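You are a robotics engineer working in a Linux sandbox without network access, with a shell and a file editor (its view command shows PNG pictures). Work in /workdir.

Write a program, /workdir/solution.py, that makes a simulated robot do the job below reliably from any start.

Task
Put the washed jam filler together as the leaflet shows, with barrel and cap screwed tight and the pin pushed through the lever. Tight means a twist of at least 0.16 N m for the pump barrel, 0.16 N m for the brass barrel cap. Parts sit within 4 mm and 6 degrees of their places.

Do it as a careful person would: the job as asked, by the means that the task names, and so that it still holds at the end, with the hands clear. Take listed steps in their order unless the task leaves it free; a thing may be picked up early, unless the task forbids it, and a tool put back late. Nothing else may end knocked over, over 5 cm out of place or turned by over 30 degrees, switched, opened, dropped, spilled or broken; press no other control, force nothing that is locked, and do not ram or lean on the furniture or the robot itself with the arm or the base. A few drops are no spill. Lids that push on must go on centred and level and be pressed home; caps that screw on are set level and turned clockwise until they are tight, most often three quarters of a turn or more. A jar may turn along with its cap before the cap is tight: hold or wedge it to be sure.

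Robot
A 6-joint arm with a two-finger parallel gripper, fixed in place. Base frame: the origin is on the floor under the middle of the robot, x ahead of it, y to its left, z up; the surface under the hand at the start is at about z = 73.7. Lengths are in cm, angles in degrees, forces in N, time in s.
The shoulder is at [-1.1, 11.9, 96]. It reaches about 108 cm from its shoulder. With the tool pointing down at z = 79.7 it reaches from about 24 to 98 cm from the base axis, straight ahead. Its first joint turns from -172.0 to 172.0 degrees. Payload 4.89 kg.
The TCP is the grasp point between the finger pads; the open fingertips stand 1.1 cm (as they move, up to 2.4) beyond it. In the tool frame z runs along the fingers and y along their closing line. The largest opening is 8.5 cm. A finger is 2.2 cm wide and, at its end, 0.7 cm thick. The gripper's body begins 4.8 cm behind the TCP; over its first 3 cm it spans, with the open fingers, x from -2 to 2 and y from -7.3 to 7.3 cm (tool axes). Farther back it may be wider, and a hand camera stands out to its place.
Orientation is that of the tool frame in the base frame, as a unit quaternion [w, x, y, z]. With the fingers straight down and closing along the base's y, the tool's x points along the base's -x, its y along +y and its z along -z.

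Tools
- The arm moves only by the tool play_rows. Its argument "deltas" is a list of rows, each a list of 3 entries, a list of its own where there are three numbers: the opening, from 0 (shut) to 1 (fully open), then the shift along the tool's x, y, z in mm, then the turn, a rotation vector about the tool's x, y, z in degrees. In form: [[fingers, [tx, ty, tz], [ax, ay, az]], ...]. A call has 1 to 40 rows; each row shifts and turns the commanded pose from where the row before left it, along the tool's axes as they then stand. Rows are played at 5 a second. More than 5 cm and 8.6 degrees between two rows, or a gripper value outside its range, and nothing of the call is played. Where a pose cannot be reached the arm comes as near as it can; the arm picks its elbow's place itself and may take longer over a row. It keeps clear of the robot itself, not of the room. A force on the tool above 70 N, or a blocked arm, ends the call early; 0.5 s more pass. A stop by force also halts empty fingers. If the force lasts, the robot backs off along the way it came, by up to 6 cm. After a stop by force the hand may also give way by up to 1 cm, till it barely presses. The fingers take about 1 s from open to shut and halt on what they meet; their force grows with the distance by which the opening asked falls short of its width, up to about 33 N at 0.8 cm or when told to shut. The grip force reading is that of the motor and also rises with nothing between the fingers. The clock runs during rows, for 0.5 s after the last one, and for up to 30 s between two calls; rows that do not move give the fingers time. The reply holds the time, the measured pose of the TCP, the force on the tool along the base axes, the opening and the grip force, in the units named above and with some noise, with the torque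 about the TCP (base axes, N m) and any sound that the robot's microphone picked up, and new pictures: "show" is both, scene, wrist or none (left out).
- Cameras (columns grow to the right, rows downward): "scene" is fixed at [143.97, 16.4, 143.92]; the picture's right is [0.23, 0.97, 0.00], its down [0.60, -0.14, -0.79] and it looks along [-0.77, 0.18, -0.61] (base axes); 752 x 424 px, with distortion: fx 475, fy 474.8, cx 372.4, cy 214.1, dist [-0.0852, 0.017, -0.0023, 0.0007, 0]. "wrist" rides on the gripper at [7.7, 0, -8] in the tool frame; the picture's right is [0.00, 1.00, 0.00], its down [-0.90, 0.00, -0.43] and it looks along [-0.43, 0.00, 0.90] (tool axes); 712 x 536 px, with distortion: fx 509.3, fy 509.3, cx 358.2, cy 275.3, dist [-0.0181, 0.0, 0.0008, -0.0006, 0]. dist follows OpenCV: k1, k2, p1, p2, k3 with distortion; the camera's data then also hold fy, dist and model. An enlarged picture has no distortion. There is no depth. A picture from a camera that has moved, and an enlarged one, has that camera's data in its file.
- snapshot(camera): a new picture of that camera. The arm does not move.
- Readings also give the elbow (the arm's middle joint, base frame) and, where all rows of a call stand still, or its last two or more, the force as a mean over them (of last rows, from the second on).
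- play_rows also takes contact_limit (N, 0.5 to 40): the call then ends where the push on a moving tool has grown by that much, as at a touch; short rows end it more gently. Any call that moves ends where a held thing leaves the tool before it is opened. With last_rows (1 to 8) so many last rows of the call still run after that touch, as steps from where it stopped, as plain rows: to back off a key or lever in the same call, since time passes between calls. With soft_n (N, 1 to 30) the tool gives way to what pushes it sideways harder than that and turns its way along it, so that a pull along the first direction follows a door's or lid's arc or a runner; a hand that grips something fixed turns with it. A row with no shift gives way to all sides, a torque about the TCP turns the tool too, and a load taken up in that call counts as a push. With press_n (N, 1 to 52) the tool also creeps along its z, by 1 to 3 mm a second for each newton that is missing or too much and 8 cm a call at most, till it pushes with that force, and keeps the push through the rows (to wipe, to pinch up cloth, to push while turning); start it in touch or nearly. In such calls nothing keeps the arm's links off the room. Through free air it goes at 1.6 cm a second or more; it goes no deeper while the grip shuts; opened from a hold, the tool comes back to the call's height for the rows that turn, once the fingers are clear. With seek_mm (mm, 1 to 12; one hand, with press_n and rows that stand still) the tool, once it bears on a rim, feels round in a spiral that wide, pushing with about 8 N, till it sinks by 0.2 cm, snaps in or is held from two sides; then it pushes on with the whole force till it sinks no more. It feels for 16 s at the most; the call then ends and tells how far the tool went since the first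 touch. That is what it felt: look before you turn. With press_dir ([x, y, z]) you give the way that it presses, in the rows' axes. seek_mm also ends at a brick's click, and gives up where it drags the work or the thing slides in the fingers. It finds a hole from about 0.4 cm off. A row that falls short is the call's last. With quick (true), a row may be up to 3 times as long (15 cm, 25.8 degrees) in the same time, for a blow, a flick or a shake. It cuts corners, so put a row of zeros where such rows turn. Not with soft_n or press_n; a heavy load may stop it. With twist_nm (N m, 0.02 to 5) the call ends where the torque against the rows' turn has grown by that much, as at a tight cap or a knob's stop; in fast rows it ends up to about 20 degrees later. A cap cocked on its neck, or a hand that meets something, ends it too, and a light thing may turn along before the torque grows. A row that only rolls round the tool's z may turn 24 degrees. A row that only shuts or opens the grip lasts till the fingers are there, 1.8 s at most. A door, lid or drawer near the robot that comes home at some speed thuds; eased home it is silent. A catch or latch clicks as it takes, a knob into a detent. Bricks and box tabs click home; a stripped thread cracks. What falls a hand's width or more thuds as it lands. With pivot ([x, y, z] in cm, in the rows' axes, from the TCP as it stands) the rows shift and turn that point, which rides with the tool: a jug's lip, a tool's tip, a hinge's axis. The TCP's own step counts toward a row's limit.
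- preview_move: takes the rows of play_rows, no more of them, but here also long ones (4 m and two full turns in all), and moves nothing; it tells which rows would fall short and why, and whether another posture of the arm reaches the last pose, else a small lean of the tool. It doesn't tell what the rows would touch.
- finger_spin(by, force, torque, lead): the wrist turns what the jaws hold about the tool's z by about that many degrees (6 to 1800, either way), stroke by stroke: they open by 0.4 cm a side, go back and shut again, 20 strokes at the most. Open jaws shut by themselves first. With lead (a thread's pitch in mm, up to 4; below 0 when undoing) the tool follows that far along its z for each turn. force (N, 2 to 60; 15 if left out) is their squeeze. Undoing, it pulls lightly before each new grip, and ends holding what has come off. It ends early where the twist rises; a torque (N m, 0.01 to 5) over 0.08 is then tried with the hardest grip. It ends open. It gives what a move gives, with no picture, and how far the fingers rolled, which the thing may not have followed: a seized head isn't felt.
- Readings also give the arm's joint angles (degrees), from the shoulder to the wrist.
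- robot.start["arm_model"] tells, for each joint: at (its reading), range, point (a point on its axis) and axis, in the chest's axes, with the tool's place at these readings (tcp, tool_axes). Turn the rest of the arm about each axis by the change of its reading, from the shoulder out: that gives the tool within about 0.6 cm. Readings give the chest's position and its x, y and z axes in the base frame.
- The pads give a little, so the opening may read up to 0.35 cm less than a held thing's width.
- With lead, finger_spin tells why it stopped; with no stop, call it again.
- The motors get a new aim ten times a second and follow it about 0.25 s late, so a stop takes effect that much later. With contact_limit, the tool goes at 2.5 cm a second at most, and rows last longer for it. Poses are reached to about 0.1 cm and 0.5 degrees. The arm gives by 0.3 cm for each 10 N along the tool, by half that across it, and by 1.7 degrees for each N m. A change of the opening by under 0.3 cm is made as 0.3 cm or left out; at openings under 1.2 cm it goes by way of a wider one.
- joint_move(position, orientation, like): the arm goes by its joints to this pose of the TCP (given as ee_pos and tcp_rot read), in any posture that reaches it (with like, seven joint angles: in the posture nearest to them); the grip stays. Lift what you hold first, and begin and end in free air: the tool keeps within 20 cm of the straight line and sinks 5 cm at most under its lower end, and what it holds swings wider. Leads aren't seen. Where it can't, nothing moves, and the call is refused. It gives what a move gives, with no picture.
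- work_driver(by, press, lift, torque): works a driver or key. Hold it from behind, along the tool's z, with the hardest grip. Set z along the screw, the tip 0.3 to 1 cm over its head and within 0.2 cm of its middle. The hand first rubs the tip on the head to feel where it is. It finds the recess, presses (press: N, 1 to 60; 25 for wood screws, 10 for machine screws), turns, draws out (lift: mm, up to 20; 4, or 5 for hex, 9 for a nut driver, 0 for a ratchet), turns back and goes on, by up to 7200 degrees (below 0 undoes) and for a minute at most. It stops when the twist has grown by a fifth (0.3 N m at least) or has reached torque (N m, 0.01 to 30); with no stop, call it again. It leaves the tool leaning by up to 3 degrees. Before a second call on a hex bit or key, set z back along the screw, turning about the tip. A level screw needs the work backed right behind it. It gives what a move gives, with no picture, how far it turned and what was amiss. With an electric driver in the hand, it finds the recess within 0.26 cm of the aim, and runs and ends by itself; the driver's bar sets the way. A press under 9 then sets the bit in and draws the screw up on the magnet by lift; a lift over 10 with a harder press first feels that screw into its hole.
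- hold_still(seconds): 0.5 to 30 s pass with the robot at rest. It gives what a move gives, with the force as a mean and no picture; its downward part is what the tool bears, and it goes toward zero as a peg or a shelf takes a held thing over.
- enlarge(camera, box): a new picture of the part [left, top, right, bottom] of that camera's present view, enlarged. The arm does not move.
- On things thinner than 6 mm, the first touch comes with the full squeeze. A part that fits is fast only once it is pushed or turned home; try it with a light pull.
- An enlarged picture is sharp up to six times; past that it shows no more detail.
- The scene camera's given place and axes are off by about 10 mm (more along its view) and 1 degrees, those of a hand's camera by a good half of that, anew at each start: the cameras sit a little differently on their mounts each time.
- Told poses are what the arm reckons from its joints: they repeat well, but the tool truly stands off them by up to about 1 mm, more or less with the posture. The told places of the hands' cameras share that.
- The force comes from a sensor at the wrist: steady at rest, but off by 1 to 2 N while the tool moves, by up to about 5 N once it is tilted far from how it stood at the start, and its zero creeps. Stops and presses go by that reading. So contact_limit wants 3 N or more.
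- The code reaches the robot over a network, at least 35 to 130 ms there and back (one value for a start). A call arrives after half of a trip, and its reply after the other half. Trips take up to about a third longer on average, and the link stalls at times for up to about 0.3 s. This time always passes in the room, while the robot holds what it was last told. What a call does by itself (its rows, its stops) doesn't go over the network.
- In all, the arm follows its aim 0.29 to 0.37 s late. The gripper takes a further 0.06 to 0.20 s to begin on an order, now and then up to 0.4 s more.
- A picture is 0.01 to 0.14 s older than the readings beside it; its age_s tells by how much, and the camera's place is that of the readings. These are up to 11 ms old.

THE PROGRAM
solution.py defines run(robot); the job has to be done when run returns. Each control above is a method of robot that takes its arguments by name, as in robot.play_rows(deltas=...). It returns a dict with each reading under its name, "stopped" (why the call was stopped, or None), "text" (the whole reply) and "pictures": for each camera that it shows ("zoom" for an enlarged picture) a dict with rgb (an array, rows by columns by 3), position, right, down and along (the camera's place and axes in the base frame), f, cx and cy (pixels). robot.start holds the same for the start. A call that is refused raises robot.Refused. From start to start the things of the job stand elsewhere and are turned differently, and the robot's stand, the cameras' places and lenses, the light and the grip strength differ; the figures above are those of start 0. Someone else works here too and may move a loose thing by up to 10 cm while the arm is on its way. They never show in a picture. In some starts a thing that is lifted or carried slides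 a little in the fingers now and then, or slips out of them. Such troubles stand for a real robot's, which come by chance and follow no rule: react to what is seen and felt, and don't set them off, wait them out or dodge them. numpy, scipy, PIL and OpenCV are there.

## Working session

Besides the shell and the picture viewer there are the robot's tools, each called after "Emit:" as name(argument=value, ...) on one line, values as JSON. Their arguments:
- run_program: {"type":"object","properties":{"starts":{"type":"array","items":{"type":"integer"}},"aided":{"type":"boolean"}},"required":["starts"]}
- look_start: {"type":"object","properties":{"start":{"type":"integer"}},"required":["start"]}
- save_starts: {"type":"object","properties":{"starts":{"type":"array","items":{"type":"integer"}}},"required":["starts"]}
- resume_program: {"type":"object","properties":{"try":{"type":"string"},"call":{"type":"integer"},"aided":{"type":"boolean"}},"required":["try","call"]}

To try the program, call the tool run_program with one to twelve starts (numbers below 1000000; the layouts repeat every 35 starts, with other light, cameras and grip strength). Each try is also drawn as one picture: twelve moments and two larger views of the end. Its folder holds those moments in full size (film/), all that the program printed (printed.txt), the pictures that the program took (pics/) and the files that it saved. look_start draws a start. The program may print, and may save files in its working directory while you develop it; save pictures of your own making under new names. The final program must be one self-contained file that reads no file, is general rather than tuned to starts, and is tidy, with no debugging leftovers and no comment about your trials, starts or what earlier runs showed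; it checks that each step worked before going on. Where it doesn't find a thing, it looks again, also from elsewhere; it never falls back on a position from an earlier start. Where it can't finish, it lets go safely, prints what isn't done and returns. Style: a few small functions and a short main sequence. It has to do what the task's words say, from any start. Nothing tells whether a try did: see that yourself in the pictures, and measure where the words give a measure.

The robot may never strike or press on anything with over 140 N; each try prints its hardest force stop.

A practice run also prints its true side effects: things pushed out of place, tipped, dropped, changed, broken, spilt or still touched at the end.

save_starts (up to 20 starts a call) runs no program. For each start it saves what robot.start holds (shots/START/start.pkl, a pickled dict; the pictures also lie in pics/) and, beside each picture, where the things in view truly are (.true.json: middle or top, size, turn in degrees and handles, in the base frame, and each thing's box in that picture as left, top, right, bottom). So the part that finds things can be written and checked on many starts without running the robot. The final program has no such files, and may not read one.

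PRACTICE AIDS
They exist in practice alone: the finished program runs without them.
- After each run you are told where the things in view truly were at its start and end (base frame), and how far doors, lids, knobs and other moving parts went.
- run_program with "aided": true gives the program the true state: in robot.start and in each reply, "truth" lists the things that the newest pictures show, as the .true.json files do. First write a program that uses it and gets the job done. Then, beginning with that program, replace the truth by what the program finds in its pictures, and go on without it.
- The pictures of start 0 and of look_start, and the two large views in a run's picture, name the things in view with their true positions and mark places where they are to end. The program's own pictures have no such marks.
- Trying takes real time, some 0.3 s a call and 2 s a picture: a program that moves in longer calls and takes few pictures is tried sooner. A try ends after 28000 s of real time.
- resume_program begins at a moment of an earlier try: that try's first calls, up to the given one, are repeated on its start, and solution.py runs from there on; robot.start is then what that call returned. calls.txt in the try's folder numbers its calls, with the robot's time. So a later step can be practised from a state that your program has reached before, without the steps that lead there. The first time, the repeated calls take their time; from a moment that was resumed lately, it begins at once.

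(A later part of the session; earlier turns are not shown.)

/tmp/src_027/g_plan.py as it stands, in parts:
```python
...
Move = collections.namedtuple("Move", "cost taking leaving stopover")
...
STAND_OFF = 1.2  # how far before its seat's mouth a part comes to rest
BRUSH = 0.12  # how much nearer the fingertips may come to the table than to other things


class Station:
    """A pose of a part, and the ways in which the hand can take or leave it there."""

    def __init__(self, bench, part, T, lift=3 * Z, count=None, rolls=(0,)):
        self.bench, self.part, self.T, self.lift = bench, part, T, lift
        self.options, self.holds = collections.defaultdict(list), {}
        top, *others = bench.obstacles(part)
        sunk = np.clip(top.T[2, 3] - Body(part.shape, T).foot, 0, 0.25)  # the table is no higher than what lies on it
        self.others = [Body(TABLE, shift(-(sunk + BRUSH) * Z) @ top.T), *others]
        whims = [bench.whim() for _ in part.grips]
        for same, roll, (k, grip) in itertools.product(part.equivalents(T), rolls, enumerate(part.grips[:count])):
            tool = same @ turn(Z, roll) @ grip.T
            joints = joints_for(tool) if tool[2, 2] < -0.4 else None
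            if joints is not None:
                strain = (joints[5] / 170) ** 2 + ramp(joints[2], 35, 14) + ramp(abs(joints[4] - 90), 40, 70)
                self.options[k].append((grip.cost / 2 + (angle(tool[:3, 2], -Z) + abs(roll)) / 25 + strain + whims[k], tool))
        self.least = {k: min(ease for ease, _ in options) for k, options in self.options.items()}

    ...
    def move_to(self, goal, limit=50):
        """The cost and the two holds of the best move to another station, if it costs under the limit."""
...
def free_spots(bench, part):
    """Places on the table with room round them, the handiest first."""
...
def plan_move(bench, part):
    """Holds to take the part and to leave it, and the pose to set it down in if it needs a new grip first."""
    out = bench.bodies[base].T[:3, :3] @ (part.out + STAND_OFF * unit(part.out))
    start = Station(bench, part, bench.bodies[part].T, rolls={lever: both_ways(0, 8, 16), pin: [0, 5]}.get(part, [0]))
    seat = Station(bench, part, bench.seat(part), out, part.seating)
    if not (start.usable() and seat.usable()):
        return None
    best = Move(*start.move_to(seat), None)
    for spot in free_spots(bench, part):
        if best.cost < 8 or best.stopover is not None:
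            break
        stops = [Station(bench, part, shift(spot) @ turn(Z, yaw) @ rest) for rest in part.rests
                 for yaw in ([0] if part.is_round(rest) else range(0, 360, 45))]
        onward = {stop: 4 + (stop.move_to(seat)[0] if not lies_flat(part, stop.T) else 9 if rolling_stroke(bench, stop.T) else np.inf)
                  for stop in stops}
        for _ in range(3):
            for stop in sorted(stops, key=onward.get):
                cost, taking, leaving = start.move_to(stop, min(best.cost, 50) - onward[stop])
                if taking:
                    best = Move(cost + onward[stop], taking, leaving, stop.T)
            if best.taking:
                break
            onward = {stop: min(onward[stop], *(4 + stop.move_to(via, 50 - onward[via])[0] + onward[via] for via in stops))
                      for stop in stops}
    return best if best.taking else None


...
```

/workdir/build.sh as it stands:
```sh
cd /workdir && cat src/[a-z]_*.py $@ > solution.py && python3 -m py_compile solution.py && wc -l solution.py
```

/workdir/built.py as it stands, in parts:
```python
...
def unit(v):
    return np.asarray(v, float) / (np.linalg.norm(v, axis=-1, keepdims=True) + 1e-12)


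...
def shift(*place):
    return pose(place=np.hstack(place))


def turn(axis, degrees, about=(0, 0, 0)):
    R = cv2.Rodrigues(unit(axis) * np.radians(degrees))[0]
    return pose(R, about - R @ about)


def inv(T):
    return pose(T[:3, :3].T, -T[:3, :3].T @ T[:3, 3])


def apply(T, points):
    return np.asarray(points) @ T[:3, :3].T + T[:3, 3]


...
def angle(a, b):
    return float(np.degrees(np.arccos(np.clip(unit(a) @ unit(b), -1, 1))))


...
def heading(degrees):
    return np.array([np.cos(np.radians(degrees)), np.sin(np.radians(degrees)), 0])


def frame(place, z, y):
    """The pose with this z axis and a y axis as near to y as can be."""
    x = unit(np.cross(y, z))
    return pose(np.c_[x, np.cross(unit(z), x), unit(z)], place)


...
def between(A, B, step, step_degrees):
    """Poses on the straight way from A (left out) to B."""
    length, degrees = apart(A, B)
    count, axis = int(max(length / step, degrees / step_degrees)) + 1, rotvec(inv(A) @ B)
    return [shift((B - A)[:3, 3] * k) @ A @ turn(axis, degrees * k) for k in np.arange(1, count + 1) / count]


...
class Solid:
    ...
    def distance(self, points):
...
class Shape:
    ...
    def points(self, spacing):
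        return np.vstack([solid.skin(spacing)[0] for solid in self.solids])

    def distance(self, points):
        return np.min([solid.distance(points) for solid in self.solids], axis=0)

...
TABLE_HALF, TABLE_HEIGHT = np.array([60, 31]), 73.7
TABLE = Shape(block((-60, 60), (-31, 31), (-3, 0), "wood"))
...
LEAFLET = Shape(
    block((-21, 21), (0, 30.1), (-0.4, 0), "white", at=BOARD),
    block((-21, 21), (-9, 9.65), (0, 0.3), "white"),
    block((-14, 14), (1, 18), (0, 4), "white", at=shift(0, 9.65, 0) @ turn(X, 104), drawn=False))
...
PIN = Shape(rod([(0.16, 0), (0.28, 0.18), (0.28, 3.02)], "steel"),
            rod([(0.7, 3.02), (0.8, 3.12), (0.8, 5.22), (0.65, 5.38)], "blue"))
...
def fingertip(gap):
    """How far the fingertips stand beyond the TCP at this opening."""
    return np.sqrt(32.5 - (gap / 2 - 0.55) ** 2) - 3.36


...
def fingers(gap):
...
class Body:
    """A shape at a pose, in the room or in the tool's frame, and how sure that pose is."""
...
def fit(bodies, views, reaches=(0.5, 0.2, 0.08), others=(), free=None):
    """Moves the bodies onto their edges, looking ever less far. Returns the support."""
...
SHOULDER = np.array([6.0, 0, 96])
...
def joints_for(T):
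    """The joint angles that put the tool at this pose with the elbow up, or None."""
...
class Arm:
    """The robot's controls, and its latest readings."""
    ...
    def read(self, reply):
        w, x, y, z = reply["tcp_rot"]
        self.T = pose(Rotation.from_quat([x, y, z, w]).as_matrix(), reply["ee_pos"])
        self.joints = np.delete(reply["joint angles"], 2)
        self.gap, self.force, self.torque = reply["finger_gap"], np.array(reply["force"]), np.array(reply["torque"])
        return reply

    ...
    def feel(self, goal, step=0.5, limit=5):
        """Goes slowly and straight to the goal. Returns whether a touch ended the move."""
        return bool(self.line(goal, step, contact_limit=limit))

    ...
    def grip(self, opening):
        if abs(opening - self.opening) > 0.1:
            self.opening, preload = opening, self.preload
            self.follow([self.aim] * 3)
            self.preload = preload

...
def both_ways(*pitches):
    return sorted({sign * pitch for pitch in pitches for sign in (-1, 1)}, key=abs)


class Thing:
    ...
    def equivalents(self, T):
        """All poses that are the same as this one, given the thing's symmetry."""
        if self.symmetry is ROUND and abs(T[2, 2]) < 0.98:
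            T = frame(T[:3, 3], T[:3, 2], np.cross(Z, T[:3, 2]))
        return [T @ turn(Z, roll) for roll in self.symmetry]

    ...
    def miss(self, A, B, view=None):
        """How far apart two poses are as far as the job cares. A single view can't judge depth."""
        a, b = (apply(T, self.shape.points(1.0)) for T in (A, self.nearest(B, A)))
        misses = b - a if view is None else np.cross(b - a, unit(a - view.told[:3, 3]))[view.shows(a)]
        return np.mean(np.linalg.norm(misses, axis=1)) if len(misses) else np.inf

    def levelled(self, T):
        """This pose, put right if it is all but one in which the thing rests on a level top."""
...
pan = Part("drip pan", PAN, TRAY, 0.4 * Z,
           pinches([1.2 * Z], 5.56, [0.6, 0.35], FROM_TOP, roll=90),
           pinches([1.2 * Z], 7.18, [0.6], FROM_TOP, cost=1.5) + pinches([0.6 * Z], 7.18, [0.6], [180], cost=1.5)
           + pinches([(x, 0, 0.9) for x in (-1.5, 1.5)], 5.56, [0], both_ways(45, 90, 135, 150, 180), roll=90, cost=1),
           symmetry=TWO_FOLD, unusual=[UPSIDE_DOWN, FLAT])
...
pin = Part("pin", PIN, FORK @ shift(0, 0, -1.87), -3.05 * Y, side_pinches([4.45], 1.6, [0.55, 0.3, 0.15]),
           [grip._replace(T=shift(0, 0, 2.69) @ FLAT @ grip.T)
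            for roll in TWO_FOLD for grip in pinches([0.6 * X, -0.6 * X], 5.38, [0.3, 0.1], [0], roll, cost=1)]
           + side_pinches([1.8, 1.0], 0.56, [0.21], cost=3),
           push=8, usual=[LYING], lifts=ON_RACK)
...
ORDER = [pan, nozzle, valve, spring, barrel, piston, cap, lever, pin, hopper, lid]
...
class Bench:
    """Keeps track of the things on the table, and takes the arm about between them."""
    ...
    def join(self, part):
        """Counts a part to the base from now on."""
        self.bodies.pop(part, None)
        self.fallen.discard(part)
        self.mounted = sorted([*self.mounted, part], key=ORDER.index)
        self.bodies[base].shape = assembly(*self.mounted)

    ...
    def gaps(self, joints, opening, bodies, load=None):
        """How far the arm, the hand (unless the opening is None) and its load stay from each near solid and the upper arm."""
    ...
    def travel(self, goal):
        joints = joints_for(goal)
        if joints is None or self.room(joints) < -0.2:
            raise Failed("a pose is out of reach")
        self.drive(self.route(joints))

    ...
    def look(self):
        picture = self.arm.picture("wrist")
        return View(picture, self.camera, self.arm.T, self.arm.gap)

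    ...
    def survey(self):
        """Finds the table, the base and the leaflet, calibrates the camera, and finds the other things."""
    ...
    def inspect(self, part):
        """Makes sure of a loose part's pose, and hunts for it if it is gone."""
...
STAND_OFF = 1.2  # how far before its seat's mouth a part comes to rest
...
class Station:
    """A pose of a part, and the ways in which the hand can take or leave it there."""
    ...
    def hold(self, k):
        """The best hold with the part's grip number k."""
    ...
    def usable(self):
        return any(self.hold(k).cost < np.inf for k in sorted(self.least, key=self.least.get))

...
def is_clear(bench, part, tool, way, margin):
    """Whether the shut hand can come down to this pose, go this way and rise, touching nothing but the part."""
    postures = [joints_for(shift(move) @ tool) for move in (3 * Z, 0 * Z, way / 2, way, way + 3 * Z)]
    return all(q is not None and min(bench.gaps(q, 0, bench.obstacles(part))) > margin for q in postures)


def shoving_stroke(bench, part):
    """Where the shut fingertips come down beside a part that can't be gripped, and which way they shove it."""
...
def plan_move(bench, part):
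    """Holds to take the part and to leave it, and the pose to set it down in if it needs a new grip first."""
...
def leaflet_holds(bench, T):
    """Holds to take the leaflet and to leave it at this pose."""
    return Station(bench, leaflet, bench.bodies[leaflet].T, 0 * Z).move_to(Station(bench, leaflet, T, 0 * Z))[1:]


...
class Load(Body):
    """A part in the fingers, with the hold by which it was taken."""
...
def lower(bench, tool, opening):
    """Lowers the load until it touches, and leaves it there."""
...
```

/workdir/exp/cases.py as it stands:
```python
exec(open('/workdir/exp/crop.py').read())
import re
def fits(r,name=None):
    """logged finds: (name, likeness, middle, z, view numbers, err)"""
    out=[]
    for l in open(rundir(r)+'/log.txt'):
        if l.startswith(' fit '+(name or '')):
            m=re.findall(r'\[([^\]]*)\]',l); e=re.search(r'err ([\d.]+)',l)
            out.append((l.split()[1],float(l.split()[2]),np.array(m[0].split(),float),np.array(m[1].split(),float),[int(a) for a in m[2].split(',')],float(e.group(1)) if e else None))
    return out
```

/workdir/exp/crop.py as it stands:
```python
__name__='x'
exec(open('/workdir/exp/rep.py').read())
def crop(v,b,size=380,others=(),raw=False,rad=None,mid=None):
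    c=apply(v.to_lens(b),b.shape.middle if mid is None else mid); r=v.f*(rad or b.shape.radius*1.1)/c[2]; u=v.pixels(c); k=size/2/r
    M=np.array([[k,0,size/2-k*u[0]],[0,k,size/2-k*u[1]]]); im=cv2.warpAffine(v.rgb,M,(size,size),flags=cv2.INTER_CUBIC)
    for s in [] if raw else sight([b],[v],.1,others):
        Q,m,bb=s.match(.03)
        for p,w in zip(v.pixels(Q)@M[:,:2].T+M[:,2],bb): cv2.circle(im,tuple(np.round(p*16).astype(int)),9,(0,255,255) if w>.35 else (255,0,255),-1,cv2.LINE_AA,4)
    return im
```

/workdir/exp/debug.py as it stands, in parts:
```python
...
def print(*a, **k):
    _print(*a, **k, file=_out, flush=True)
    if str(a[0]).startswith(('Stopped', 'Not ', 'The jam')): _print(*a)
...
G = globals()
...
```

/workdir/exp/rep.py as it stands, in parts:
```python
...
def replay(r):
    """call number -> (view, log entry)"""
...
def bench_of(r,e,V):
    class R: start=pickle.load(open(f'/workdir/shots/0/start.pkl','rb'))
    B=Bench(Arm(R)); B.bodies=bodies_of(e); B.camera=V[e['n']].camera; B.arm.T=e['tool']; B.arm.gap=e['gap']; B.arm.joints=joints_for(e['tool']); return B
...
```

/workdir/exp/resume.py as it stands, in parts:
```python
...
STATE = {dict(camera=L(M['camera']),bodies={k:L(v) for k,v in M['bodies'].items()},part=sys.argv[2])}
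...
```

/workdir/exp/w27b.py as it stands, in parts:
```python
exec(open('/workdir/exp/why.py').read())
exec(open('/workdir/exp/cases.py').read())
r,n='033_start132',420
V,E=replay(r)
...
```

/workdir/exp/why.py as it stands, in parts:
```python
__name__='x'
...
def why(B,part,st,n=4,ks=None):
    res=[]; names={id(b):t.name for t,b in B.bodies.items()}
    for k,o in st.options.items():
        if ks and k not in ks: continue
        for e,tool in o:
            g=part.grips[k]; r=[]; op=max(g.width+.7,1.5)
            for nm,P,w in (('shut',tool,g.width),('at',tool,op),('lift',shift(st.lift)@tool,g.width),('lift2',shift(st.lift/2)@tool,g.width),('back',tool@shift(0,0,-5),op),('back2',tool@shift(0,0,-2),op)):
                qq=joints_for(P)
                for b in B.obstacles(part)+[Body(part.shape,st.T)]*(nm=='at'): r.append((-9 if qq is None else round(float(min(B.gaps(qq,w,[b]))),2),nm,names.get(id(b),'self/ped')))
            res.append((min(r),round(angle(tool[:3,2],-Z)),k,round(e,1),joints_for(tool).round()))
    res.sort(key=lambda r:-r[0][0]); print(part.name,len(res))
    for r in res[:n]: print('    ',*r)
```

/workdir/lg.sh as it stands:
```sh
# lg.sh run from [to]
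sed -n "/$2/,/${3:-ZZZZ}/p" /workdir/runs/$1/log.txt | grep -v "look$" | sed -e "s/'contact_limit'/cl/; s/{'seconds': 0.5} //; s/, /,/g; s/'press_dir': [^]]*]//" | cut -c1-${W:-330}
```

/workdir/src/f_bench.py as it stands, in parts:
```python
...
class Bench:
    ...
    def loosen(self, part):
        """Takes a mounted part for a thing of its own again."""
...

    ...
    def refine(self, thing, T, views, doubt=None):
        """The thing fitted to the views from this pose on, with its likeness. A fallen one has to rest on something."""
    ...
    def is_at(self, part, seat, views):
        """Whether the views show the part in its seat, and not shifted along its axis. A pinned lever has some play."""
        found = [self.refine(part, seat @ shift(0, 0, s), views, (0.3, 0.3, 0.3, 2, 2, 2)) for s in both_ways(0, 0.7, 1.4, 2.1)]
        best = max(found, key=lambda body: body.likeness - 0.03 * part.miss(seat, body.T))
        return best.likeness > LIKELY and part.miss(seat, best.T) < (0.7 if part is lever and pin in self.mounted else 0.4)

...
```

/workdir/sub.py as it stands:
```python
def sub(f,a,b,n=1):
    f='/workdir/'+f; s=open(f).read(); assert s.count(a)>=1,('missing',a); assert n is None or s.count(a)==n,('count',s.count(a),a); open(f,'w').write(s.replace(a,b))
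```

```bash
cd /workdir && cat > exp/w27c.py <<'E'
exec(open('/workdir/exp/why.py').read())
exec(open('/workdir/exp/cases.py').read())
r,n='033_start132',420
V,E=replay(r)
B=bench=bench_of(r,E[n],V); part=pin
for p in E[n]['mounted']: B.join(globals()[p])
B.bodies[pin].T=pin.levelled(B.bodies[pin].T)
for t,b in B.bodies.items(): print(t.name,b.middle,(inv(B.bodies[table].T)@b.T)[:3,3],round(np.degrees(np.arctan2(b.T[1,0],b.T[0,0]))))
body = bench.bodies.pop(leaflet)
move = plan_move(bench, part); print(move and (move.cost,move.taking.cost,move.taking.grip.width,joints_for(move.taking.tool)))
print(shoving_stroke(B,pin))
bench.bodies[leaflet] = body
def room(T):
    holds = [move.taking] + [move.leaving] * (move.stopover is None)
    return min(min(bench.gaps(joints_for(hold.tool), hold.opening, [Body(LEAFLET, T)])) for hold in holds)
for y in (9,6,3,0,-3,-6,-9,-12):
  row=[]
  for x in range(-28,29,4):
    T=body.T@shift(x,y,0)
    path = np.vstack([apply(P, LEAFLET.points(2.0)) for P in between(body.T, T, 3, 5)])
    on_table = np.all(np.abs((inv(bench.bodies[table].T) @ T)[:2, 3]) < TABLE_HALF - 5)
    row.append(f"{room(T):5.1f}{'T' if on_table else '-'}{'C' if bench.distance(path, leaflet).min() > 1 else '-'}{'H' if all(leaflet_holds(bench, T)) else '-'}")
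  print(y,*row)
E
time python3 exp/w27c.py; ls runs/033_start132/film | head -30
```

```text
table [30.84 68.13 72.2 ] [0. 0. 0.] 0
base [29.57 81.08 82.89] [-2.34 12.63  0.14] 179
drying rack [55.69 85.82 75.14] [24.78 17.79 -0.03] -170
hopper [46.19 64.72 80.18] [15.35 -3.36  0.32] 2
hopper stand [50.86 80.87 74.54] [19.97 12.82 -0.02] -3
lid [67.5  67.73 75.49] [36.67 -0.25 -0.2 ] -4
pin [70.47 80.69 74.41] [40.86 10.35  0.4 ] 28
leaflet [ 0.83 49.38 87.29] [-29.83 -18.99   0.44] 178
None
None
00_0s.png
01_62s.png
02_117s.png
03_180s.png
04_265s.png
05_368s.png
06_470s.png
07_660s.png
08_909s.png
09_1203s.png
10_1339s.png
11_1544s.pngTraceback (most recent call last):
  File "/workdir/exp/w27c.py", line 22, in <module>
    row.append(f"{room(T):5.1f}{'T' if on_table else '-'}{'C' if bench.distance(path, leaflet).min() > 1 else '-'}{'H' if all(leaflet_holds(bench, T)) else '-'}")
                  ~~~~^^^
  File "/workdir/exp/w27c.py", line 14, in room
    holds = [move.taking] + [move.leaving] * (move.stopover is None)
             ^^^^^^^^^^^
AttributeError: 'NoneType' object has no attribute 'taking'

real	0m5.649s
user	0m5.977s
sys	0m0.101s
```

```bash
cd /workdir && cat > exp/w27d.py <<'E'
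exec(open('/workdir/exp/why.py').read())
exec(open('/workdir/exp/cases.py').read())
r,n='033_start132',420
V,E=replay(r)
B=bench=bench_of(r,E[n],V); part=pin
for p in E[n]['mounted']: B.join(globals()[p])
B.bodies[pin].T=T=pin.levelled(B.bodies[pin].T)
for t in (leaflet,hopper,lid):
    body = bench.bodies.pop(t); print('without',t.name)
    why(B,pin,Station(B,pin,T,rolls=[0,5]),6,range(54,62))
    print(shoving_stroke(B,pin))
E
time python3 exp/w27d.py
```

```text
without leaflet
pin 54
     (-2.82, 'at', 'hopper') 35 57 2.9 [ 47.  84.  22. 139. 101.  15.]
     (-2.82, 'at', 'hopper') 35 59 3.9 [  47.   84.   22.  139.  101. -165.]
     (-2.98, 'at', 'hopper') 35 55 3.3 [ 46.  87.  14. 135. 100.  15.]
     (-2.98, 'at', 'hopper') 35 61 4.2 [  46.   87.   14.  135.  100. -165.]
     (-3.01, 'at', 'hopper') 35 56 2.8 [ 47.  84.  21. 139. 101.  15.]
     (-3.01, 'at', 'hopper') 35 58 3.7 [  47.   84.   21.  139.  101. -165.]
None
without hopper
pin 54
     (0.04, 'shut', 'table') 35 55 3.3 [ 46.  87.  14. 135. 100.  15.]
     (0.04, 'shut', 'table') 35 61 4.2 [  46.   87.   14.  135.  100. -165.]
     (0.0, 'shut', 'table') 40 55 2.9 [ 47.  84.  23. 146. 102.  15.]
     (0.0, 'shut', 'table') 40 61 3.8 [  47.   84.   23.  146.  102. -165.]
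     (-0.02, 'at', 'table') 40 54 2.7 [ 47.  85.  22. 145. 102.  15.]
     (-0.02, 'shut', 'table') 35 54 3.1 [ 46.  88.  13. 134. 100.  15.]
None
without lid
pin 54
     (0.04, 'shut', 'table') 35 55 3.3 [ 46.  87.  14. 135. 100.  15.]
     (0.04, 'shut', 'table') 35 61 4.2 [  46.   87.   14.  135.  100. -165.]
     (0.0, 'shut', 'table') 40 55 2.9 [ 47.  84.  23. 146. 102.  15.]
     (0.0, 'shut', 'table') 40 61 3.8 [  47.   84.   23.  146.  102. -165.]
     (-0.02, 'at', 'table') 40 54 2.7 [ 47.  85.  22. 145. 102.  15.]
     (-0.02, 'shut', 'table') 35 54 3.1 [ 46.  88.  13. 134. 100.  15.]
None
real	0m10.818s
user	0m11.124s
sys	0m0.110s
```

View /workdir/runs/033_start132/film/00_0s.png

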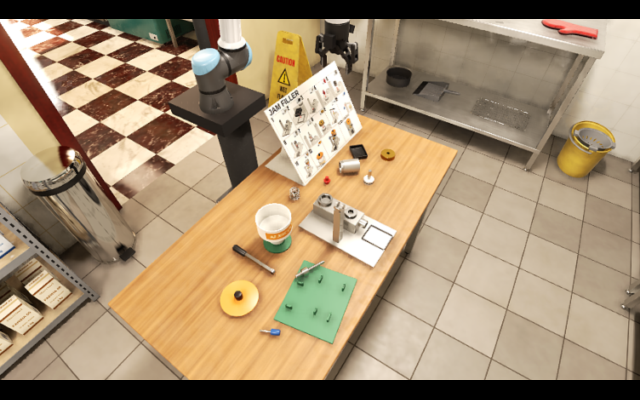

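```bash
cd /workdir && cat > exp/w27e.py <<'E'
exec(open('/workdir/exp/why.py').read())
exec(open('/workdir/exp/cases.py').read())
r,n='033_start132',420
V,E=replay(r)
B=bench=bench_of(r,E[n],V); part=pin
for p in E[n]['mounted']: B.join(globals()[p])
B.bodies[pin].T=T=pin.levelled(B.bodies[pin].T); B.bodies[table].T[2,3]=73.6
body = bench.bodies[part]
points = apply(body.T, part.shape.points(0.7))
outward = unit((body.middle - SHOULDER) * [1, 1, 0])
for a in range(150,300,10):
    way=heading(a)
    in_line = points[np.abs((points - body.middle) @ np.cross(Z, way)) < 1.5]
    ok=[]
    for back in (1.4,2):
      behind = body.middle + (np.min((in_line - body.middle) @ way) - back) * way
      for slant,aside in itertools.product((.7,.9,1.1,1.3,1.6),range(-60,61,10)):
        axis=apply(turn(Z, aside), slant * outward) - Z
        for yaw in range(0,360,90):
            tool = frame(behind, axis, apply(turn(Z, yaw+aside), outward)) @ shift(0, 0, -fingertip(0))
            tool = shift((max(body.foot, bench.bodies[table].T[2, 3]) + 0.3 - Body(fingers(0), tool).foot) * Z) @ tool
            if is_clear(bench, part, tool, 4.5 * way, 0.2) and min(bench.gaps(joints_for(tool), 0, [body])) > 0.2: ok.append((back,slant,aside,yaw))
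    print(a,round(bench.distance(np.vstack([points + 0.4 * Z + step * way for step in (1, 2, 3, 4)]), part).min(),2),ok)
E
time python3 exp/w27e.py
```

```text
150 -0.12 []
160 -0.12 []
170 -0.12 []
180 -0.12 []
190 -0.12 []
200 -0.12 []
210 -0.12 []
220 -0.12 []
230 -0.12 []
240 0.0 []
250 0.55 []
260 1.19 []
270 1.72 []
280 2.21 []
290 2.38 []
real	0m9.409s
user	0m9.728s
sys	0m0.065s
```

```bash
cd /workdir && cat > exp/w27f.py <<'E'
exec(open('/workdir/exp/why.py').read())
exec(open('/workdir/exp/cases.py').read())
r,n='033_start132',420
V,E=replay(r)
B=bench=bench_of(r,E[n],V); part=pin
for p in E[n]['mounted']: B.join(globals()[p])
B.bodies[pin].T=T=pin.levelled(B.bodies[pin].T)
st=Station(B,pin,T,rolls=[0,5]); print(st.usable())
names={id(b):t.name for t,b in B.bodies.items()}
res=[]
for k,o in st.options.items():
  for e,tool in o:
    g=pin.grips[k]; op=max(g.width+.7,1.5); r=[]
    for nm,P,w in (('shut',tool,g.width),('at',tool,op),('lift',shift(st.lift)@tool,g.width),('back',tool@shift(0,0,-5),op),('back2',tool@shift(0,0,-2),op)):
        qq=joints_for(P)
        for b in st.others+[Body(part.shape,st.T)]*(nm=='at'): r.append((-9 if qq is None else round(float(min(B.gaps(qq,w,[b]))),2),nm,names.get(id(b),'table' if b.shape is TABLE else 'self/ped')))
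    res.append((sorted(r)[:3],k,round(angle(tool[:3,2],-Z)),round(90-angle(tool[:3,1],Z))))
res.sort(key=lambda r:-r[0][0][0])
for r in res[:12]: print(r)
out = bench.bodies[base].T[:3, :3] @ (part.out + STAND_OFF * unit(part.out))
seat = Station(bench, part, bench.seat(part), out, part.seating); print(seat.usable())
print(B.mounted)
E
time python3 exp/w27f.py;  W=200 ./lg.sh 033_start132 "== pin" | grep -v look | head -40
```

```text
False
([(-0.02, 'at', 'table'), (0.02, 'shut', 'table'), (0.36, 'at', 'self/ped')], 75, 48, 25)
([(-0.02, 'at', 'table'), (0.1, 'shut', 'table'), (0.36, 'at', 'self/ped')], 75, 46, 20)
([(-0.02, 'at', 'table'), (0.0, 'shut', 'table'), (0.48, 'at', 'self/ped')], 93, 48, 25)
([(-0.02, 'at', 'table'), (0.08, 'shut', 'table'), (0.48, 'at', 'self/ped')], 93, 46, 20)
([(-0.08, 'at', 'table'), (-0.02, 'shut', 'table'), (0.11, 'lift', 'leaflet')], 49, 48, 25)
([(-0.12, 'at', 'table'), (-0.12, 'shut', 'table'), (-0.09, 'lift', 'leaflet')], 13, 53, 35)
([(-0.12, 'at', 'table'), (-0.12, 'shut', 'table'), (-0.03, 'lift', 'leaflet')], 13, 50, 30)
([(-0.12, 'at', 'table'), (-0.12, 'shut', 'table'), (0.12, 'at', 'drying rack')], 13, 48, 25)
([(-0.12, 'at', 'table'), (-0.12, 'shut', 'table'), (-0.07, 'at', 'leaflet')], 31, 53, 35)
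([(-0.12, 'at', 'table'), (-0.12, 'shut', 'table'), (-0.03, 'lift', 'leaflet')], 31, 50, 30)
([(-0.12, 'at', 'table'), (-0.08, 'shut', 'table'), (0.15, 'lift', 'leaflet')], 31, 48, 25)
([(-0.12, 'at', 'leaflet'), (-0.12, 'at', 'table'), (-0.12, 'shut', 'leaflet')], 49, 53, 35)
True
[<x.Part object at 0x7f823c15b890>, <x.Part object at 0x7f823c15b750>, <x.Part object at 0x7f8254fc76f0>, <x.Part object at 0x7f8254fc7230>, <x.Part object at 0x7f8254de84d0>, <x.Part object at 0x7f8254e02be0>, <x.Part object at 0x7f823c152470>, <x.Part object at 0x7f8254e0a250>]
== pin after call 414
  #415 t1012 play14  p[66.6,74.33,83.67] F[-0.8,0.1,0.7] M[-0.08,-0.08,0.02] g8.51/0.0 
  #417 t1014 play7  p[71.62,73.4,83.77] F[-0.5,1.2,0.4] M[-0.18,-0.04,0.03] g8.51/0.1 
 fit pin 0.68 [70.47 80.69 74.41] z[-0.47  0.88  0.02] [416,418]   [0.18,0.13] 1s
 plan 2.8s NONE
 plan 2.5s NONE
 SHOVE None
Setback: there is no way to grip the pin.
  #419 t1023 play2  p[71.72,73.39,83.63] F[-0.5,1.4,1.0] M[-0.24,-0.05,0.06] g8.51/0.1 
  #421 t1026 play13  p[63.3,74.77,87.56] F[0.2,-0.3,0.2] M[0.04,0.04,0.05] g8.51/0.1 
 fit pin 0.70 [70.47 80.71 74.36] z[-0.49  0.87  0.05] [420,422]   [0.17] 1s
  #423 t1031 play13  p[23.26,70.2,109.85] F[0.3,0.3,0.5] M[-0.05,0.04,0.04] g8.51/0.0 
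  #425 t1034 play12  p[42.05,70.66,107.66] F[-0.2,1.9,0.3] M[-0.28,-0.03,0.06] g8.51/0.1 
  #427 t1040 play22  p[7.09,81.17,102.39] F[0.2,-3.0,-0.3] M[0.37,-0.02,0.23] g8.51/0.0 
 review [424,426,428] base 0.81/0.14 lever 0.87/0.66 lever 0.88/1.35 lever 0.53/0.48 lever 0.63/0.84 lever 0.53/0.24
 plan 2.7s NONE
 plan 2.5s NONE
 SHOVE None
Setback: there is no way to grip the pin.
  #429 t1059 play25  p[66.74,74.29,83.51] F[-0.7,0.0,1.4] M[-0.06,-0.06,0.04] g8.51/0.0 
  #431 t1062 play7  p[71.68,73.4,83.65] F[-0.5,1.6,0.5] M[-0.24,-0.07,0.04] g8.51/0.2 
 fit pin 0.70 [70.46 80.67 74.44] z[-0.47  0.88  0.01] [430,432]   [0.17,0.16] 1s
  #433 t1067 play15  p[27.41,68.59,109.72] F[0.3,1.1,-0.2] M[-0.16,0.04,0.02] g8.51/0.0 
  #435 t1070 play12  p[16.95,81.13,109.79] F[0.6,-0.6,0.1] M[0.1,0.08,0.02] g8.51/0.0 
  #437 t1075 play21  p[44.57,68.53,105.3] F[-0.3,2.5,0.4] M[-0.37,-0.05,0.12] g8.51/0.1 
 review [434,436,438] base 0.79/0.07 lever 0.87/0.66 lever 0.76/1.18 lever 0.65/1.00 lever 0.61/0.81 lever 0.50/0.60
 plan 2.6s NONE
 plan 2.4s NONE
 SHOVE None
Setback: there is no way to grip the pin.
  #439 t1090 play10  p[68.83,71.6,87.62] F[-0.3,0.2,0.5] M[-0.08,-0.04,0.03] g8.51/0.1 
  #441 t1094 play13  p[61.69,77.53,87.48] F[0.2,-1.6,0.6] M[0.19,0.02,0.13] g8.51/0.0 
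 fit pin 0.73 [70.44 80.66 74.39] z[-0.47  0.88  0.03] [440,442]   [] 1s
  #443 t1099 play13  p[23.28,70.17,109.88] F[0.8,0.5,0.0] M[-0.08,0.12,0.04] g8.51/0.1 
  #445 t1102 play13  p[44.51,68.49,105.19] F[-0.2,2.7,0.4] M[-0.39,-0.03,0.15] g8.51/0.0 
  #447 t1105 play12  p[30.12,81.27,112.65] F[0.1,-1.2,0.5] M[0.16,0.0,0.09] g8.51/0.0 
 review [444,446,448] base 0.85/0.04 lever 0.84/0.67 lever 0.84/1.36 lever 0.51/0.22 lever 0.58/0.76 lever 0.51/0.50 LOOSE pan
  #449 t1116 play13  p[33.51,82.76,97.53] F[-0.1,0.9,0.1] M[-0.16,0.0,0.04] g8.51/0.1 
  #451 t1120 play12  p[19.23,82.83,96.06] F[0.3,-0.3,0.0] M[0.05,0.03,0.06] g8.51/0.0 
 fit pan 0.69 [28.68 90.8  75.76] z[-0.  0.  1.] [450,452]   [0.17,0.05] 4s
real	0m13.297s
user	0m13.651s
sys	0m0.113s
```

```bash
cd /workdir && cat exp/x_lever.py exp/resume.py
```

```text
def _run(robot):
    robot.start = robot.play_rows(deltas=[[0, [0, 0, 0], [0, 0, 0]]], show='both')
    arm = Arm(robot); arm.opening = 0
    home = shift(0, 80.62 - arm.T[1, 3], 0) @ arm.T
    for dy in (0.2, -0.2, 0.12, -0.12, 0.3, -0.3, 0.2, -0.2):
        print('PROBE', dy)
        arm.line(shift(0, dy, 0) @ home, 0.5)
        arm.feel(shift(0, dy, -1.6) @ home, 0.15, 3)
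        if home[2, 3] - arm.T[2, 3] < 1.4:
            T = arm.T
            for side in (0.4, -0.4):
                if arm.feel(shift(0, side, -0.1) @ T, 0.06, 5):
                    break
            arm.feel(shift(0, 0, home[2, 3] - 1.8 - arm.T[2, 3]) @ arm.T, 0.15, 3)
        arm.line(shift(0, 0, home[2, 3] - arm.T[2, 3]) @ arm.T, 0.5)
# python3 exp/resume.py run part  -> exp/state.py
import pickle,sys,numpy as np
M=pickle.load(open(f'runs/{sys.argv[1]}/mark.pkl','rb'))[sys.argv[2]]
L=lambda T: np.round(T,5).tolist()
open('exp/state.py','w').write(f'''

STATE = {dict(camera=L(M['camera']),bodies={k:L(v) for k,v in M['bodies'].items()},part=sys.argv[2])}
def _survey(b):
    b.camera.T = np.array(STATE['camera'])
    for k, T in STATE['bodies'].items(): b.bodies[G[k]] = Body(G[k].shape, np.array(T), G[k].doubt)
    while ORDER[0] is not G[STATE['part']]: b.join(ORDER.pop(0))
Bench.survey = _survey
_run2 = run
def run(robot):
    robot.start = robot.play_rows(deltas=[[robot.start['finger_gap'] / 8.6, [0, 0, 0], [0, 0, 0]]], show='both')
    _run2(robot)
''')
print('call',M['n'])
```

```bash
cd /workdir && cp -r src /tmp/src_035 && python3 - <<'E'
from sub import sub
sub('src/g_plan.py','''    """A pose of a part, and the ways in which the hand can take or leave it there."""

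    def __init__(self, bench, part, T, lift=3 * Z, count=None, rolls=(0,)):''','''    """A pose of a part, and the ways in which the hand can take or leave it there.

    A play is a roll about the part's axis and a skew about the vertical, which the shutting fingers take out.
    """

    def __init__(self, bench, part, T, lift=3 * Z, count=None, plays=()):''')
sub('src/g_plan.py','''        for same, roll, (k, grip) in itertools.product(part.equivalents(T), rolls, enumerate(part.grips[:count])):
            tool = same @ turn(Z, roll) @ grip.T
''','''        for same, (roll, skew), (k, grip) in itertools.product(part.equivalents(T), [(0, 0), *plays], enumerate(part.grips[:count])):
            tool = same @ turn(Z, roll) @ grip.T
            tool = turn(Z, skew, apply(tool, fingertip(grip.width) * Z)) @ tool if skew else tool
''')
sub('src/g_plan.py','''                self.options[k].append((grip.cost / 2 + (angle(tool[:3, 2], -Z) + abs(roll)) / 25 + strain + whims[k], tool))''',
'''                slant = (angle(tool[:3, 2], -Z) + abs(roll) + 4 * abs(skew)) / 25
                self.options[k].append((grip.cost / 2 + slant + strain + whims[k], tool))''')
sub('src/g_plan.py','''rolls={lever: both_ways(0, 8, 16), pin: [0, 5]}.get(part, [0]))''','''plays=PLAYS.get(part, ()))''')
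sub('src/g_plan.py','''than to other things

''','''than to other things
PLAYS = {lever: [(roll, 0) for roll in both_ways(8, 16)], pin: [(5, 0), *[(0, skew) for skew in both_ways(12, 24)]]}

''')
E
python3 exp/resume.py 033_start132 pin
cat > exp/x_skew.py <<'E'

def _run(robot):
    bench = Bench(Arm(robot)); bench.survey(); arm = bench.arm
    bench.bodies[table].T[2, 3] = 73.65; del bench.bodies[stand]
    bench.inspect(pin)
    move = plan_move(bench, pin)
    def test(hold):
        T0 = bench.bodies[pin].T
        arm.grip(hold.opening); bench.travel(hold.tool @ shift(0, 0, -5)); arm.feel(hold.tool); arm.grip(0)
        arm.feel(shift(3 * Z) @ arm.T, limit=15)
        view = bench.look(); nominal = inv(hold.grip.T)
        res = []
        for a in (0, -12, 12, -24, 24):
            b = Body(PIN, inv(arm.T) @ turn(Z, a, apply(arm.T @ nominal, 4.45 * Z)) @ arm.T @ nominal, (0.4, 0.1, 0.4, 10, 10, 10), True)
            res.append((fit([b], [view], (0.5, 0.25, 0.12, 0.06)), b.T))
        s, T = max(res, key=lambda r: r[0])
        print('RESULT tilt', round(angle(hold.tool[:3, 2], -Z)), 'skew', round(90 - angle(hold.tool[:3, 1], T0[:3, 2]), 1), 'gap', arm.gap, 'w', hold.grip.width, 'score', round(s, 2), 'left', round(90 - angle(T[:3, 2], Y), 1), 'off', round(angle(T[:3, 2], nominal[:3, 2]), 1), apply(T, 4.45 * Z) - apply(nominal, 4.45 * Z))
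    test(move.taking)
    spot = next(free_spots(bench, pin))
    best = min((Station(bench, pin, shift(spot) @ turn(Z, yaw) @ pin.rests[0]) for yaw in range(0, 360, 45)), key=lambda s: s.hold([k for k, g in enumerate(pin.grips) if g is move.taking.grip][0]).cost)
    leaving = best.hold([k for k, g in enumerate(pin.grips) if g is move.taking.grip][0])
    del bench.bodies[pin]; bench.held = Load(pin, move.taking, move.taking.tool)
    bench.travel(shift(3 * Z) @ leaving.tool); lower(bench, leaving.tool, leaving.opening)
    for k, skew in ((0, 12), (0, -24), (12, 24), (12, -12), (14, 24), (30, -24), (48, 24), (18, 24), (36, -24)):
        bench.inspect(pin)
        T = bench.bodies[pin].T
        st = Station(bench, pin, turn(Z, skew, apply(T, 4.45 * Z)) @ T)
        hold = min((st.hold(k), st.hold(k + 1)), key=lambda h: h.cost)
        if hold.tool is None: print('RESULT none', k); continue
        test(hold)
        bench.held = Load(pin, hold, hold.tool); lower(bench, hold.tool, hold.opening)
E
./build.sh exp/debug.py exp/state.py exp/x_skew.py
```

```text
call 414
2035 solution.py
```

Emit:
resume_program(try="033_start132", call=414)

```text
start 132: the program ran to its end; ended at 1003 s after 1 calls; force stops 0; side effects: none; picture: runs/035_start132/film.png
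truly, at the start (base frame, cm): jam filler base middle [30.6, 81.1, 82.7], turned 179.0 degrees; black drip pan middle [-4.5, 66.1, 74.5], turned 135.0 degrees; filling nozzle middle [49.7, 79.4, 75.3], turned -115.0 degrees; red valve middle [16.0, 64.2, 75.2], turned -114.0 degrees; pump spring middle [27.9, 58.4, 75.4], turned 109.0 degrees; white piston middle [7.2, 76.7, 76.4], turned 33.0 degrees; pump lever middle [56.0, 63.1, 74.6], turned -91.0 degrees; pivot pin middle [70.4, 80.7, 74.4], turned -153.0 degrees; jam hopper middle [46.3, 64.7, 80.1], turned 173.0 degrees; orange hopper lid middle [67.7, 67.7, 75.2], turned -83.0 degrees; pump barrel middle [6.0, 67.7, 76.0], turned -48.0 degrees; brass barrel cap middle [-9.4, 76.7, 74.4], turned 82.0 degrees; jam filler leaflet middle [0.6, 49.4, 86.9], turned 178.0 degrees
truly, at the end (base frame, cm): jam filler base middle [30.6, 81.1, 82.7], turned 179.0 degrees; black drip pan middle [28.8, 90.8, 75.7], turned -2.0 degrees; filling nozzle middle [28.8, 89.1, 78.0], turned 177.0 degrees; white piston middle [28.6, 80.7, 87.2], turned 25.0 degrees; pump lever middle [28.7, 80.8, 90.7], turned 179.0 degrees; pivot pin middle [70.4, 80.7, 74.4], turned -153.0 degrees; jam hopper middle [46.3, 64.7, 80.1], turned 173.0 degrees; orange hopper lid middle [67.7, 67.7, 75.2], turned -83.0 degrees; pump barrel middle [28.6, 80.8, 83.1], turned -116.0 degrees; brass barrel cap middle [28.6, 80.8, 86.4], turned 46.0 degrees; jam filler leaflet middle [0.6, 49.4, 86.9], turned 178.0 degrees; green hopper stand middle [46.3, 64.7, 74.3], turned 173.0 degrees
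  self.mounted = sorted([*self.mounted, part], key=ORDER.index)
                   ~~~~~~^^^^^^^^^^^^^^^^^^^^^^^^^^^^^^^^^^^^^^^^
ValueError: <<run_path>.Part object at 0x7fe863e74910> is not in list
```

```bash
cd /workdir && python3 - <<'E'
from sub import sub
sub('exp/resume.py',"while ORDER[0] is not G[STATE['part']]: b.join(ORDER.pop(0))","for p in ORDER[:ORDER.index(G[STATE['part']])]: b.join(p)")
E
python3 exp/resume.py 033_start132 pin; ./build.sh exp/debug.py exp/state.py exp/x_skew.py
```

```text
call 414
2035 solution.py
```

Emit:
resume_program(try="033_start132", call=414)

```text
start 132: the program ran to its end; ended at 1211 s after 95 calls; force stops 0; side effects: none; picture: runs/036_start132/film.png
truly, at the start (base frame, cm): jam filler base middle [30.6, 81.1, 82.7], turned 179.0 degrees; black drip pan middle [-4.5, 66.1, 74.5], turned 135.0 degrees; filling nozzle middle [49.7, 79.4, 75.3], turned -115.0 degrees; red valve middle [16.0, 64.2, 75.2], turned -114.0 degrees; pump spring middle [27.9, 58.4, 75.4], turned 109.0 degrees; white piston middle [7.2, 76.7, 76.4], turned 33.0 degrees; pump lever middle [56.0, 63.1, 74.6], turned -91.0 degrees; pivot pin middle [70.4, 80.7, 74.4], turned -153.0 degrees; jam hopper middle [46.3, 64.7, 80.1], turned 173.0 degrees; orange hopper lid middle [67.7, 67.7, 75.2], turned -83.0 degrees; pump barrel middle [6.0, 67.7, 76.0], turned -48.0 degrees; brass barrel cap middle [-9.4, 76.7, 74.4], turned 82.0 degrees; jam filler leaflet middle [0.6, 49.4, 86.9], turned 178.0 degrees
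truly, at the end (base frame, cm): jam filler base middle [30.6, 81.1, 82.7], turned 179.0 degrees; black drip pan middle [28.8, 90.8, 75.7], turned -2.0 degrees; filling nozzle middle [28.8, 89.1, 78.0], turned 177.0 degrees; white piston middle [28.6, 80.7, 87.2], turned 25.0 degrees; pump lever middle [28.7, 80.8, 90.7], turned 179.0 degrees; pivot pin middle [65.8, 50.5, 74.4], turned 49.0 degrees; jam hopper middle [46.3, 64.7, 80.1], turned 173.0 degrees; orange hopper lid middle [67.7, 67.7, 75.2], turned -83.0 degrees; pump barrel middle [28.6, 80.8, 83.1], turned -116.0 degrees; brass barrel cap middle [28.6, 80.8, 86.4], turned 46.0 degrees; green hopper stand middle [46.3, 64.7, 74.3], turned 173.0 degrees; green drying rack middle [55.9, 85.8, 74.9], turned -170.0 degrees
```

```bash
cd /workdir && grep -E "RESULT|plan|Error|fit pin" runs/036_start132/log.txt | cut -c1-220; tail -5 runs/036_start132/log.txt | cut -c1-200
```

```text
 fit pin 0.67 [70.49 80.72 74.37] z[-0.49  0.87  0.04] [2, 4]   [0.2, 0.17] 1s
 plan 16.3s cost 8.8 open 1.8 tilt 43 q[ 34.  88.  13. 124.  53. 111.] cost 3.6 open 2.6 tilt 42 q[18. 59. 61. 97. 54. 55.] [-2.26  0.    0.23] stopover
RESULT tilt 43 skew -11.8 gap 0.59 w 0.56 score 0.66 left -4.0 off 4.3 [-0.16 -0.28 -0.08]
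 fit pin 0.74 [65.02 50.09 74.5 ] z[-0.74  0.67  0.03] [18, 20]   [] 1s
RESULT none 0
 fit pin 0.77 [65.01 50.09 74.51] z[-0.74  0.67  0.03] [22, 24]   [] 1s
RESULT none 0
 fit pin 0.75 [65.03 50.1  74.47] z[-0.74  0.67  0.04] [26, 28]   [] 1s
RESULT none 12
 fit pin 0.76 [65.01 50.09 74.48] z[-0.74  0.67  0.04] [30, 32]   [] 1s
RESULT none 12
 fit pin 0.77 [65.   50.09 74.52] z[-0.74  0.67  0.03] [34, 36]   [] 1s
RESULT none 14
 fit pin 0.75 [65.01 50.09 74.52] z[-0.74  0.67  0.03] [38, 40]   [] 1s
RESULT tilt 42 skew -24.0 gap 1.61 w 1.6 score 0.53 left -2.3 off 3.5 [ 0.03 -0.02 -0.07]
 fit pin 0.74 [64.45 49.79 74.55] z[-0.48  0.88  0.01] [53, 55]   [] 1s
RESULT tilt 42 skew 24.0 gap 0.0 w 1.6 score 0.0 left 0.0 off 0.0 [-0.  0.  0.]
 fit pin 0.74 [65.59 50.75 74.49] z[-0.75  0.66  0.03] [67, 69]   [] 1s
RESULT tilt 0 skew 24.0 gap 1.61 w 1.6 score 0.62 left 0.9 off 1.4 [ 0.09  0.02 -0.2 ]
 fit pin 0.77 [65.86 51.34 74.46] z[-0.96  0.29  0.04] [82, 84]   [] 1s
RESULT tilt 0 skew -24.0 gap 1.56 w 1.6 score 0.71 left 0.2 off 1.8 [-0.08 -0.03 -0.37]
RESULT tilt 0 skew -24.0 gap 1.56 w 1.6 score 0.71 left 0.2 off 1.8 [-0.08 -0.03 -0.37]
  #91 t1205 play6 {'contact_limit': 4} p[64.26, 51.86, 77.09] F[0.4, 0.7, -0.1] M[-0.11, 0.06, 0.03] g1.56/37.1 
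  #92 t1207 play5 {'contact_limit': 4} p[64.17, 51.81, 76.62] F[0.2, 0.9, 0.4] M[-0.11, 0.03, 0.07] g1.56/36.8 
  #93 t1209 play3  p[64.18, 51.82, 76.5] F[0.25, 0.72, 0.31] M[-0.1, 0.05, 0.04] g3.63/0.0 
  #94 t1211 play8  p[64.12, 51.78, 81.56] F[0.4, 0.3, -0.8] M[-0.04, 0.06, 0.01] g3.63/0.1 
```

```bash
cd /workdir && cp /tmp/src_035/g_plan.py src/g_plan.py && python3 - <<'E'
from sub import sub
sub('src/g_plan.py','''    """A pose of a part, and the ways in which the hand can take or leave it there."""

    def __init__(self, bench, part, T, lift=3 * Z, count=None, rolls=(0,)):''','''    """A pose of a part, and the ways in which the hand can take or leave it there.

    The hand may come rolled about the part's axis or skewed about the vertical: the fingers turn the part as they shut.
    """

    def __init__(self, bench, part, T, lift=3 * Z, count=None, rolls=(0,), skews=(0,)):''')
sub('src/g_plan.py','''        for same, roll, (k, grip) in itertools.product(part.equivalents(T), rolls, enumerate(part.grips[:count])):
            tool = same @ turn(Z, roll) @ grip.T
''','''        for same, roll, skew, (k, grip) in itertools.product(part.equivalents(T), rolls, skews, enumerate(part.grips[:count])):
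            tool = same @ turn(Z, roll) @ grip.T
            tool = turn(Z, skew, apply(tool, fingertip(grip.width) * Z)) @ tool if skew else tool
''')
sub('src/g_plan.py','''                self.options[k].append((grip.cost / 2 + (angle(tool[:3, 2], -Z) + abs(roll)) / 25 + strain + whims[k], tool))''',
'''                slant = (angle(tool[:3, 2], -Z) + abs(roll) + 2 * abs(skew)) / 25
                self.options[k].append((grip.cost / 2 + slant + strain + whims[k], tool))''')
sub('src/g_plan.py','''    if not (start.usable() and seat.usable()):
        return None
    best = Move(*start.move_to(seat), None)
''','''    best = Move(*start.move_to(seat), None)
    if part is pin and best.cost >= 8:
        start = Station(bench, part, start.T, skews=both_ways(0, 12, 24))
    if not (start.usable() and seat.usable()):
        return None
''')
sub('src/f_bench.py','''        found = [self.refine(part, seat @ shift(0, 0, s), views, (0.3, 0.3, 0.3, 2, 2, 2)) for s in both_ways(0, 0.7, 1.4, 2.1)]
''','''        shifts = [0] if part is pan else both_ways(0, 0.7, 1.4, 2.1)
        found = [self.refine(part, seat @ shift(0, 0, along), views, (0.3, 0.3, 0.3, 2, 2, 2)) for along in shifts]
''')
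E
./build.sh; cat > exp/w_pan.py <<'E'
exec(open('/workdir/exp/cases.py').read())
import glob
for f in sorted(glob.glob('runs/033_*/log.txt')):
    r=f.split('/')[1]
    ls=[l for l in open(f) if l.startswith(' review') and ('LOOSE pan' in l)]
    if not ls: continue
    V,E=replay(r)
    for l in ls:
        ns=[int(a) for a in re.findall(r'\[([^\]]*)\]',l)[0].split(',')]
        B=bench_of(r,E[ns[0]],V)
        for p in E[ns[0]]['mounted']: B.join(globals()[p])
        views=[V(n) if callable(V) else V[n] for n in ns]
        seen=B.refine(base,B.bodies[base].T,views); B.loosen(pan); seat=seen.T@pan.seat
        found=[B.refine(pan, seat @ shift(0, 0, a), views, (0.3, 0.3, 0.3, 2, 2, 2)) for a in both_ways(0,.7,1.4,2.1)]
        print(r,ns,[(round(b.likeness,2),round(pan.miss(seat,b.T),2)) for b in found])
E
python3 exp/w_pan.py 2>&1 | sed 's/np.float64//g'
```

```text
1922 solution.py
033_start132 [444, 446, 448] [(0.65, (0.43)), (0.63, (0.16)), (0.64, (0.33)), (0.4, (1.64)), (0.2, (1.94)), (0.38, (1.71)), (0.0, (2.1))]
033_start97 [891, 893, 895] [(0.53, (0.18)), (0.56, (0.48)), (0.52, (0.18)), (0.25, (1.21)), (0.55, (1.31)), (0.2, (1.93)), (0.0, (2.1))]
```

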